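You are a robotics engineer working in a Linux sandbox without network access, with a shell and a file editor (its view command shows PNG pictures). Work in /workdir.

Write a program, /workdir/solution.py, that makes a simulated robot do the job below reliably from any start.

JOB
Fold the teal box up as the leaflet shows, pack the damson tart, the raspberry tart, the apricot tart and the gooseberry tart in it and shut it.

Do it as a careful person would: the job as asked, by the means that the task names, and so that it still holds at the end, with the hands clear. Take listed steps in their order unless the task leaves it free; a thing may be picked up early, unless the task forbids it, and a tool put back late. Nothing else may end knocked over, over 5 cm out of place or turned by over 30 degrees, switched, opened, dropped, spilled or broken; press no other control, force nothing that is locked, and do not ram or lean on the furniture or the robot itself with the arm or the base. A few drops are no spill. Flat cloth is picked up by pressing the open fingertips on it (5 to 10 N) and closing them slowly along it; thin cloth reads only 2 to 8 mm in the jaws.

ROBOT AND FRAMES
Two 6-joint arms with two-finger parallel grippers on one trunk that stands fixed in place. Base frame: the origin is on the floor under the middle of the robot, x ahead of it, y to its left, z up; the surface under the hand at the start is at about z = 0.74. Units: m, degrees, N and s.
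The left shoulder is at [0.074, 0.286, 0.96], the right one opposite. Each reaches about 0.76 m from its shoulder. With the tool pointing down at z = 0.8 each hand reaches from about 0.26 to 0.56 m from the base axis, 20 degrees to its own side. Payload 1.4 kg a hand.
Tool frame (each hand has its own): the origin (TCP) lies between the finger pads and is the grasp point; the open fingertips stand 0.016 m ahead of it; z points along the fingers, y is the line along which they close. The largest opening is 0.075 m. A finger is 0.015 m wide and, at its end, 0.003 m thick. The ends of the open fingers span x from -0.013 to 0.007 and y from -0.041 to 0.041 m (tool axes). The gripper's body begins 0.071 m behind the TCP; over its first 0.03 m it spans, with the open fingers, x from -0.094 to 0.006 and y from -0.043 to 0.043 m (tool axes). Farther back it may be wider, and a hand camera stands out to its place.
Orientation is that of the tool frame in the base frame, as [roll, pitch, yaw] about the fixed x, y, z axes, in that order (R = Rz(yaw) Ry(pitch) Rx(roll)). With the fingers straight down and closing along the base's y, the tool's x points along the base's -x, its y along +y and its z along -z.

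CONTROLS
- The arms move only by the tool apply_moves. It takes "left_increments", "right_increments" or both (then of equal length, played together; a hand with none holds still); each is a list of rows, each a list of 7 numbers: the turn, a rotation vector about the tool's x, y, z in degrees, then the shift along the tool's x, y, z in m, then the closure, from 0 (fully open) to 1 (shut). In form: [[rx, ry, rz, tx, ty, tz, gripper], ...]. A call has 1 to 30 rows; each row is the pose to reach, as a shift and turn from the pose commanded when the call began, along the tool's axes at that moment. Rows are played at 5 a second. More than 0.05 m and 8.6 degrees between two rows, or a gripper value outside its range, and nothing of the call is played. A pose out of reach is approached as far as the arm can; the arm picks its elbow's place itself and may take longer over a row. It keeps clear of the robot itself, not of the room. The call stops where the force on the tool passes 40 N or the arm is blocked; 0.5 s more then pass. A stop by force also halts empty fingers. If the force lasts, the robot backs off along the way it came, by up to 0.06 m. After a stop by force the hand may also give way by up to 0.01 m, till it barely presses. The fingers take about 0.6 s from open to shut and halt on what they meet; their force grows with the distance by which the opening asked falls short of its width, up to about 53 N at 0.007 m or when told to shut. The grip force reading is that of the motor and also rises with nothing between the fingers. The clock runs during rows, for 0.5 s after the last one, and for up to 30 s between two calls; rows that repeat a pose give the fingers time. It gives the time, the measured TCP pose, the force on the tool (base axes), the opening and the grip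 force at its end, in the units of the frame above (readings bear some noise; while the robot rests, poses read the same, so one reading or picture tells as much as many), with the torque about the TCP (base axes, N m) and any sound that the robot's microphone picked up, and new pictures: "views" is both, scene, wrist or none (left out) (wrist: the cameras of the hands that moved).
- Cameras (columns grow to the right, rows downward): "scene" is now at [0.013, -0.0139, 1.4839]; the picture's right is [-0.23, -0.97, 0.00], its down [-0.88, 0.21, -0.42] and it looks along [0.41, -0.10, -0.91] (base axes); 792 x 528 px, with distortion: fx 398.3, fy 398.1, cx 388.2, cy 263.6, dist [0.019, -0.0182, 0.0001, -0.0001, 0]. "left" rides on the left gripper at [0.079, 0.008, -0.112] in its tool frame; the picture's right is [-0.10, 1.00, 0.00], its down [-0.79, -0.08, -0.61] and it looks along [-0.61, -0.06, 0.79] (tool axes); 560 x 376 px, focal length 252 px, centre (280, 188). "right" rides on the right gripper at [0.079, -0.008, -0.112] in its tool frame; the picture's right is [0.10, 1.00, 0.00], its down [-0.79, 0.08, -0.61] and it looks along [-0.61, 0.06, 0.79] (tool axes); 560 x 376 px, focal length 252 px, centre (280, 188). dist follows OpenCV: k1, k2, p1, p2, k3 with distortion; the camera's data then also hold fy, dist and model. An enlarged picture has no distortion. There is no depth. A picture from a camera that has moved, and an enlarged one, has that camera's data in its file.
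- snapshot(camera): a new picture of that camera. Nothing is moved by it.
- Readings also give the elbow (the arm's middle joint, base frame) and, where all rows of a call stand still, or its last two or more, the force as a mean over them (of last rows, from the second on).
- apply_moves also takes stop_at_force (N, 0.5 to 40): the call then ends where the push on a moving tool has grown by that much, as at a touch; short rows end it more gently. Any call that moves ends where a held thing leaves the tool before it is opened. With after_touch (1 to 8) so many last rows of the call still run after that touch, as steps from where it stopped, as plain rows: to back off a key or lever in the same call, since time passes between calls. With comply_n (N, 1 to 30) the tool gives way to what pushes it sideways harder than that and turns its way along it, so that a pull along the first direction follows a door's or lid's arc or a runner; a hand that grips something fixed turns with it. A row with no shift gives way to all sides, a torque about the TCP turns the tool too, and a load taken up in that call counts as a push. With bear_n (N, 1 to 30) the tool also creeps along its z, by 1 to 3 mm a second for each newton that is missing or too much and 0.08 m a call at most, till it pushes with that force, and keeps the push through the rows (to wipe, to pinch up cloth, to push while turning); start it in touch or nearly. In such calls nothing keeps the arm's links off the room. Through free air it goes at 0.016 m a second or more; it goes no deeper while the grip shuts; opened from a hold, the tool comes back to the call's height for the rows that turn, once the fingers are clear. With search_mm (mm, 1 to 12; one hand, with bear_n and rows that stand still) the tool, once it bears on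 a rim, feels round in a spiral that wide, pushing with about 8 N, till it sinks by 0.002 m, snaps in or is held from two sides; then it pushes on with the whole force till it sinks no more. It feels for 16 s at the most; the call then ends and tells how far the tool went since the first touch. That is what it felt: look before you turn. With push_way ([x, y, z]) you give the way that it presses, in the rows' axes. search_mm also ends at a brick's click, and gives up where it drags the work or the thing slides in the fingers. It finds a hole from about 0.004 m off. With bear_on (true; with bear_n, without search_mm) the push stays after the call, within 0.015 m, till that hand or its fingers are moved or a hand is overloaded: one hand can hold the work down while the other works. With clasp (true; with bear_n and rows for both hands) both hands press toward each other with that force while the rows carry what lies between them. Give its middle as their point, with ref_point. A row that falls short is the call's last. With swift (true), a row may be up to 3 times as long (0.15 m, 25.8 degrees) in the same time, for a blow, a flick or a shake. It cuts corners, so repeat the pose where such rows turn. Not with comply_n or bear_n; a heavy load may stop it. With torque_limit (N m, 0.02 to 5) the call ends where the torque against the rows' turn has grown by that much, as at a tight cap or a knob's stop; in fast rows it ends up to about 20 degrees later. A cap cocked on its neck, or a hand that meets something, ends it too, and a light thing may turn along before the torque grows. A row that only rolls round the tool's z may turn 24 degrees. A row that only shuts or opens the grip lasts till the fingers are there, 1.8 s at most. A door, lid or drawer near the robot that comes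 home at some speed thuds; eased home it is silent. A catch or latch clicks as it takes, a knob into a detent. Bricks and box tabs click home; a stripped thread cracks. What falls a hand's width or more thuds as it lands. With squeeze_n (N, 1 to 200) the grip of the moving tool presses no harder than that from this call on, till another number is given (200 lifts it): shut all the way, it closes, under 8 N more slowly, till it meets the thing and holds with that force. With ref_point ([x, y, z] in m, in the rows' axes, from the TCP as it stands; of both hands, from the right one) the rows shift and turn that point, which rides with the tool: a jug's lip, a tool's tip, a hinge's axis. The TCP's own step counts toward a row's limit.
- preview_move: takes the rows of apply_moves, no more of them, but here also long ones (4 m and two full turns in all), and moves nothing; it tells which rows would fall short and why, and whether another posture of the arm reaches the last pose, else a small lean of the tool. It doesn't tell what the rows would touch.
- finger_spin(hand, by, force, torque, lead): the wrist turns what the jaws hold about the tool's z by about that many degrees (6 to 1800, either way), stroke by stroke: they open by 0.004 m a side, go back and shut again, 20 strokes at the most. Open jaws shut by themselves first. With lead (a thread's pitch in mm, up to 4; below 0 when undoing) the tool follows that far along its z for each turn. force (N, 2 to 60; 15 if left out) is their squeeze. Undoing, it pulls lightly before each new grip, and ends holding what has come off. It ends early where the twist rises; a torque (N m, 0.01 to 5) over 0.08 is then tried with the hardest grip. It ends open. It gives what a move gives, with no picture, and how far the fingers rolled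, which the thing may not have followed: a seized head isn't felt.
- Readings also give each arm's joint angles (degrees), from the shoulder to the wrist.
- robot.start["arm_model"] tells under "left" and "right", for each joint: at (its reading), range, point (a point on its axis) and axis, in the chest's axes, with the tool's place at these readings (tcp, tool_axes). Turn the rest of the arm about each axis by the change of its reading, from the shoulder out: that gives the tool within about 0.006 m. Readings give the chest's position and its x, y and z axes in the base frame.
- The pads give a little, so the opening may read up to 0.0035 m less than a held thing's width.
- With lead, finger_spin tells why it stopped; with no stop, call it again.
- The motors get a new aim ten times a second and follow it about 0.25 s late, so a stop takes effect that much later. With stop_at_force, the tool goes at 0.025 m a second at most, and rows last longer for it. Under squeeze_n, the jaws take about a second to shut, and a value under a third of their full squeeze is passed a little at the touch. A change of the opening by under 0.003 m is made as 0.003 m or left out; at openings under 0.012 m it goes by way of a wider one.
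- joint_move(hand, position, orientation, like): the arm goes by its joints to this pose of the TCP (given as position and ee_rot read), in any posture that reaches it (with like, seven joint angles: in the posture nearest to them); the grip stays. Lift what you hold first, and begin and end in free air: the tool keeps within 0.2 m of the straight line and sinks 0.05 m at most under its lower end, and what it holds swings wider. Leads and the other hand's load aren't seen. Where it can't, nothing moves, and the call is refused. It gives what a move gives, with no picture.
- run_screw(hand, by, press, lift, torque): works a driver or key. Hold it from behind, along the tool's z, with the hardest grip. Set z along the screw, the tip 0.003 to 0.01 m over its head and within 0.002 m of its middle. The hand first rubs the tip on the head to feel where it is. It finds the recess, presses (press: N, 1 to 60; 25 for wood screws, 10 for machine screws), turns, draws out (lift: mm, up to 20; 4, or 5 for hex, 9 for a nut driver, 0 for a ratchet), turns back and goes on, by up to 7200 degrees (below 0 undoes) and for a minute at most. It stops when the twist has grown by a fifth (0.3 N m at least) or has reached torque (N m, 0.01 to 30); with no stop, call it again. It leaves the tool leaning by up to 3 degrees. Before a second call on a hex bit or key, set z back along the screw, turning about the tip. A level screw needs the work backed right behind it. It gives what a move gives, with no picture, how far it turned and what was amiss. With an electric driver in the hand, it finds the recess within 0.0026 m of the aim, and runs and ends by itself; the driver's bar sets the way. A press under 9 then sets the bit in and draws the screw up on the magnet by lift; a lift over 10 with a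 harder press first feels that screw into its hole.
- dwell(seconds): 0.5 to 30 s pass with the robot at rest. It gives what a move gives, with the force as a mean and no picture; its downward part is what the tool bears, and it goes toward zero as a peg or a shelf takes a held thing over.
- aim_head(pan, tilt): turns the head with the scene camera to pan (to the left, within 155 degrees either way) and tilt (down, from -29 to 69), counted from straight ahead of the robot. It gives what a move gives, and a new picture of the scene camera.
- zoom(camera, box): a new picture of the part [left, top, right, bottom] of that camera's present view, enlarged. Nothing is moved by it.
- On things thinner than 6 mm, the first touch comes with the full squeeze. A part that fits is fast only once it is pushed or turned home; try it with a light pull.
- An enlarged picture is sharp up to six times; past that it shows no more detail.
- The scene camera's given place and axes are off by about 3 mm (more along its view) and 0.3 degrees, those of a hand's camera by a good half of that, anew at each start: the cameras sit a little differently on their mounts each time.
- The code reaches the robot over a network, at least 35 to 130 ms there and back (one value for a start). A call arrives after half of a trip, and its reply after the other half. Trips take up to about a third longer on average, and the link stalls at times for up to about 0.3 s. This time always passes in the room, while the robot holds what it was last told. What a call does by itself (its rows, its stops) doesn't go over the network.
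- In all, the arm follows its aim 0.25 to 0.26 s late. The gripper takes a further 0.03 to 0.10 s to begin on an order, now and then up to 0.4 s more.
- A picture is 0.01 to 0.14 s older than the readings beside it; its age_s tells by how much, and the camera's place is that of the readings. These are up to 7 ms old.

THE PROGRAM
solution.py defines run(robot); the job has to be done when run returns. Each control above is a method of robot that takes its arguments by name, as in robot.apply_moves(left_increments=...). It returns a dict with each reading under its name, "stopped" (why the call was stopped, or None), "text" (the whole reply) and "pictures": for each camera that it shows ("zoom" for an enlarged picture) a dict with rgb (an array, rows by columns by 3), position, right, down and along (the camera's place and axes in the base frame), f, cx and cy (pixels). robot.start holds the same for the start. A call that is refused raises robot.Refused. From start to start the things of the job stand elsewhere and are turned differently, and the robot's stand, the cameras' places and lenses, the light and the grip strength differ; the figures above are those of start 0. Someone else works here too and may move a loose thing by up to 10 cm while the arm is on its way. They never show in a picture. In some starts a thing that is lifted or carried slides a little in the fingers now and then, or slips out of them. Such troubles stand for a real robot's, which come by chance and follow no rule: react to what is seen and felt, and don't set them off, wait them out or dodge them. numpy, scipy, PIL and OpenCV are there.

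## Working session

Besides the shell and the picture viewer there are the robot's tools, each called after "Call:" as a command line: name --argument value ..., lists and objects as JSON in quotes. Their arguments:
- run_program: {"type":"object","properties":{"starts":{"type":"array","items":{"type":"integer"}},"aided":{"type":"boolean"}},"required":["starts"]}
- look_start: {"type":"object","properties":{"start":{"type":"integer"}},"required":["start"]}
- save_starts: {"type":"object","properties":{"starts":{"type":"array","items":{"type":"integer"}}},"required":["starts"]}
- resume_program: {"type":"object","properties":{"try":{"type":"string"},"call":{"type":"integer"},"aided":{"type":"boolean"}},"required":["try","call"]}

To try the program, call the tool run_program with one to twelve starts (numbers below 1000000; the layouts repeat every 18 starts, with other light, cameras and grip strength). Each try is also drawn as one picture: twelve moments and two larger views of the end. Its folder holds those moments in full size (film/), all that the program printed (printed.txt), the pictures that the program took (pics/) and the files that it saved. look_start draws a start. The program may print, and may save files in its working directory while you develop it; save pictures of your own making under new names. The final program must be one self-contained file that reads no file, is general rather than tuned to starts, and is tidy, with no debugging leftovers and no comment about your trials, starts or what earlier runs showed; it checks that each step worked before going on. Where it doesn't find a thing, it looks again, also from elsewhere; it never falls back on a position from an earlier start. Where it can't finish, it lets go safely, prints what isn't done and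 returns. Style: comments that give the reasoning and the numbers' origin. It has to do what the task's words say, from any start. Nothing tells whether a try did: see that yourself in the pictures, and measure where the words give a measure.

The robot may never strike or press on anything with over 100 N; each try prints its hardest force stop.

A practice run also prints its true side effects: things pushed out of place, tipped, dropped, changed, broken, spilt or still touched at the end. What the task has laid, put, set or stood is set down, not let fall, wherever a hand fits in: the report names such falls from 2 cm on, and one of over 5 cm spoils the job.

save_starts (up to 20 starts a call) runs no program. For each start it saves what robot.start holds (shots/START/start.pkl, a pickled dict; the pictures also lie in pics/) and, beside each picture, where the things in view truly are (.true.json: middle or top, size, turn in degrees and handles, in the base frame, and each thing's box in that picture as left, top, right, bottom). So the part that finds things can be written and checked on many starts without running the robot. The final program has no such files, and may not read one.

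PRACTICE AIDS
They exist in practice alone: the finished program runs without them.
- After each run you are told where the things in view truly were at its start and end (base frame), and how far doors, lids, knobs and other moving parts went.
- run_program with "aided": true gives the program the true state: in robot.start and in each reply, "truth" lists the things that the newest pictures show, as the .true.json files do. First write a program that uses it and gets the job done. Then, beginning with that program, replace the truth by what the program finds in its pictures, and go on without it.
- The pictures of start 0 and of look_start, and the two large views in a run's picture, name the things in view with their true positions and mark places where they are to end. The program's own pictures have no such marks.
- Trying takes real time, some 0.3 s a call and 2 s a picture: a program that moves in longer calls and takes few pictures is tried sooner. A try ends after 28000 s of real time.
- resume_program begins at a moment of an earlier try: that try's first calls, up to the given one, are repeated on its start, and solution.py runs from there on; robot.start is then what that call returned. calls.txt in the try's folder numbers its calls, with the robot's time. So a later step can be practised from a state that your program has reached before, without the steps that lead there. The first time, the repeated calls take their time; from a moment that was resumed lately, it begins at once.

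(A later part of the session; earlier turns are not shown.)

```bash
cd /workdir && sed -n 1,60p solution.py && echo ... && tail -n 120 solution.py
```

```text
"""Fold the teal box as its leaflet shows, pack the four tarts in it and shut it.

The box is modelled as panels on creases, and that model is fitted to the head's pictures after every
act: it tells where the box lies and whether the act worked. Each arm first learns its own errors from
its camera's views of the flat blank. The hands' paths are laid out in the box's frame, several for each
act; the one with the most room is taken, and the box is slid to a better place where none has enough.
"""

import contextlib
import functools
import itertools
import re

import cv2
import numpy as np
from scipy.optimize import least_squares
from scipy.spatial import cKDTree
from scipy.spatial.distance import cdist
from scipy.spatial.transform import Rotation

# Lengths are in mm, angles in degrees and forces in N, except at the robot's interface.
EX, EY, EZ = np.eye(3)
TABLE = 740.0


class Failed(Exception):
    """A step that could not be brought off."""


def vec(*v):
    return np.array(v, float)


def unit(v):
    return np.asarray(v, float) / np.linalg.norm(v)


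def cross(a, b):
    return vec(a[1] * b[2] - a[2] * b[1], a[2] * b[0] - a[0] * b[2], a[0] * b[1] - a[1] * b[0])


def sin(a):
    return np.sin(a * (np.pi / 180))


def cos(a):
    return np.cos(a * (np.pi / 180))


def atan2(y, x):
    return np.degrees(np.arctan2(y, x))


def turn(rotvec):
    return cv2.Rodrigues(np.radians(np.asarray(rotvec, float)))[0]


def rotvec(R):
    return np.degrees(Rotation.from_matrix(R).as_rotvec())

...
            if sum(self.grip_readings(arm, 6)) / 6 > 0.7:
                return True
        return False

    def pack(self):
        """Carry the first tart that isn't in its place yet."""
        rig, waiting = self.rig, [name for name in FILLINGS if not self.is_packed(name)]
        if waiting[0] not in self.tarts:
            self.seek(waiting[0])
        places = [self.tarts[name] for name in waiting if name in self.tarts]
        packed = [self.box.local(place) for name, place in self.tarts.items() if name not in waiting]
        plan, = self.arrange(PACKING, Packing(places, packed, self.angles), content=-2)
        arm, ((hover,), (pick,), toward, over, (put,), (away,)) = plan.arm, plan.legs
        self.go(arm, hover)
        place = self.find_tart(self.hand_view(arm), waiting[0], places[0])
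        if place is None or np.linalg.norm(place - places[0]) > 12:
            raise Failed("the %s tart has been moved" % waiting[0])
        pick = Way(pick.tool + (place - places[0]))
        self.reach(arm, [pick] * 2, step=10, squeeze_n=200)
        if not self.take_tart(arm):
            raise Failed("the %s tart isn't between the fingers" % waiting[0])
        if rig.move(arm, toward) or self.box_moved() or rig.move(arm, over):
            rig.move(arm, onward(arm, (toward + over)[::-1]))
            put, away = pick, hover
        # The robot takes so light a hold for a lost one now and then. So it is checked here, where the
        # fingertips are still above a tart that has fallen, and one that hasn't would have no way to fall.
        rig.move(arm, [Way(put.tool + (TART_HEIGHT - 1) * EZ)], step=12)
        if not any(reading > 0.5 for reading in self.grip_readings(arm, 10)):
            raise Failed("the %s tart has slipped out" % waiting[0])
        rig.move(arm, [put] * 2, step=8)
        rig.jaws(arm, away.opening)
        rig.move(arm, [away], step=12)

    def shut(self):
        """Bring the lid down, and hold it there while its creases take a set."""
        if self.angles["back"] + self.angles["lid"] > 168:  # the flap is in already
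            closer, = self.arrange(PACKING, pressing(self.angles, 6, "left", 0), content=0)
            self.press(closer)
            away = closer.legs[1][0], closer.legs[0][0]
        else:
            tucker, closer = self.arrange(PACKING, tucking(self.angles), closing(self.angles), content=2)
            self.tuck(tucker, closer)
            away = closer.legs[-1]
        self.angles, self.guesses = {**self.angles, "back": 87.5, "lid": 92.0, "flap": 90.0}, LID_GUESSES
        self.rig.wait(12)
        self.rig.move(closer.arm, away[:1], step=3)
        self.rig.move(closer.arm, away[1:])

    def tuck(self, tucker, closer):
        rig, (right, down, out, inward, off) = self.rig, self.approach(tucker)
        self.reach(right, down + down[-1:], step=8, squeeze_n=8)
        left, (hover, over, lower, home, _) = closer.arm, closer.legs
        self.go(left, hover[0])
        self.guesses = LID_GUESSES

        def check():
            """The finger comes to rest within 2 mm of its aim, unless card stands on card, which mustn't be forced."""
            if left.tool(left.way.at)[2] > left.way.tool(left.way.at)[2] + 4.5:
                rig.move(right, [backed_off(right.way, 40)])
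                rig.move(left, over[:-6:-1], step=12)
                raise Failed("the lid caught on a wall")

        rig.move(left, over, step=12)
        rig.move(right, out, step=15)
        rig.move(left, lower[:1] * 2, step=8)
        check()
        rig.move(right, inward[:1], step=8)
        rig.together(lower, inward)
        check()
        rig.move(right, off, step=10)
        rig.move(left, home, step=4)
        check()

    # ------------------------------------------------------------ the leaflet's steps

    def steps(self):
        """Each as (what is to be done, whether it is, how, details)."""
        def stands(name, least):
            return lambda: self.angles[name] > least

        steps = [("learning the %s arm" % arm.name, lambda arm=arm: arm.calibrated, self.calibrate, arm) for arm in (self.left, self.right)]
        steps += [("raising the sides", stands(name, 72), self.raise_side, name) for name in ("sideL", "sideR")]
        steps += [("turning the front ears in", stands(name, 74), self.turn_front_ear, name) for name in ("fearL", "fearR")]
        steps += [("rolling the front wall over", lambda: self.pressed and self.rig.clicks and self.angles["front"] > 80, self.lock_front)]
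        steps += [("turning the back ears in", stands(name, 76), self.bend, name, WALLS, True) for name in ("bearR", "bearL")]
        steps += [("loosening the wings", stands(name, 12), self.pinch, name) for name in ("wingL", "wingR")]
        steps += [("raising the back wall", stands("back", 24), self.raise_back)]
        steps += [("folding the wings and the flap", stands(name, least), self.bend, name, station)
                  for name, least, station in (("wingR", 81, WINGS), ("wingL", 81, WINGS), ("flap", 60, PACKING))]
        steps += [("packing the %s tart" % name, lambda count=count: all(map(self.is_packed, list(FILLINGS)[:count])), self.pack)
                  for count, name in enumerate(FILLINGS, 1)]
        return steps + [("shutting the lid", lambda: self.angles["back"] + self.angles["lid"] > 177.5 and not any(map(self.is_packed, FILLINGS)),
                         self.shut)]

    def begin(self):
        """Find the flat blank, and set the head's camera right by it."""
        self.park(self.left)
        self.park(self.right)
        for gaze in GAZES[:1] + GAZES:
            self.head.aim(gaze)
            self.box = self.head.level()
            if self.box:
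                return self.look()
        raise Failed("the blank is not to be seen")


def run(robot):
    job = Job(robot)
    steps = job.steps()
    try:
        job.begin()
        while steps:
            job.until(*steps[0])
            steps.pop(0)
    except Exception as trouble:  # whatever it is, the hands have to let go
        print("Gave up (%r). Not done: %s." % (trouble, ", ".join(dict.fromkeys(step[0] for step in steps))))
        with contextlib.suppress(*job.troubles):
            job.withdraw()
    else:
        print("The box is folded, packed and shut.")
```

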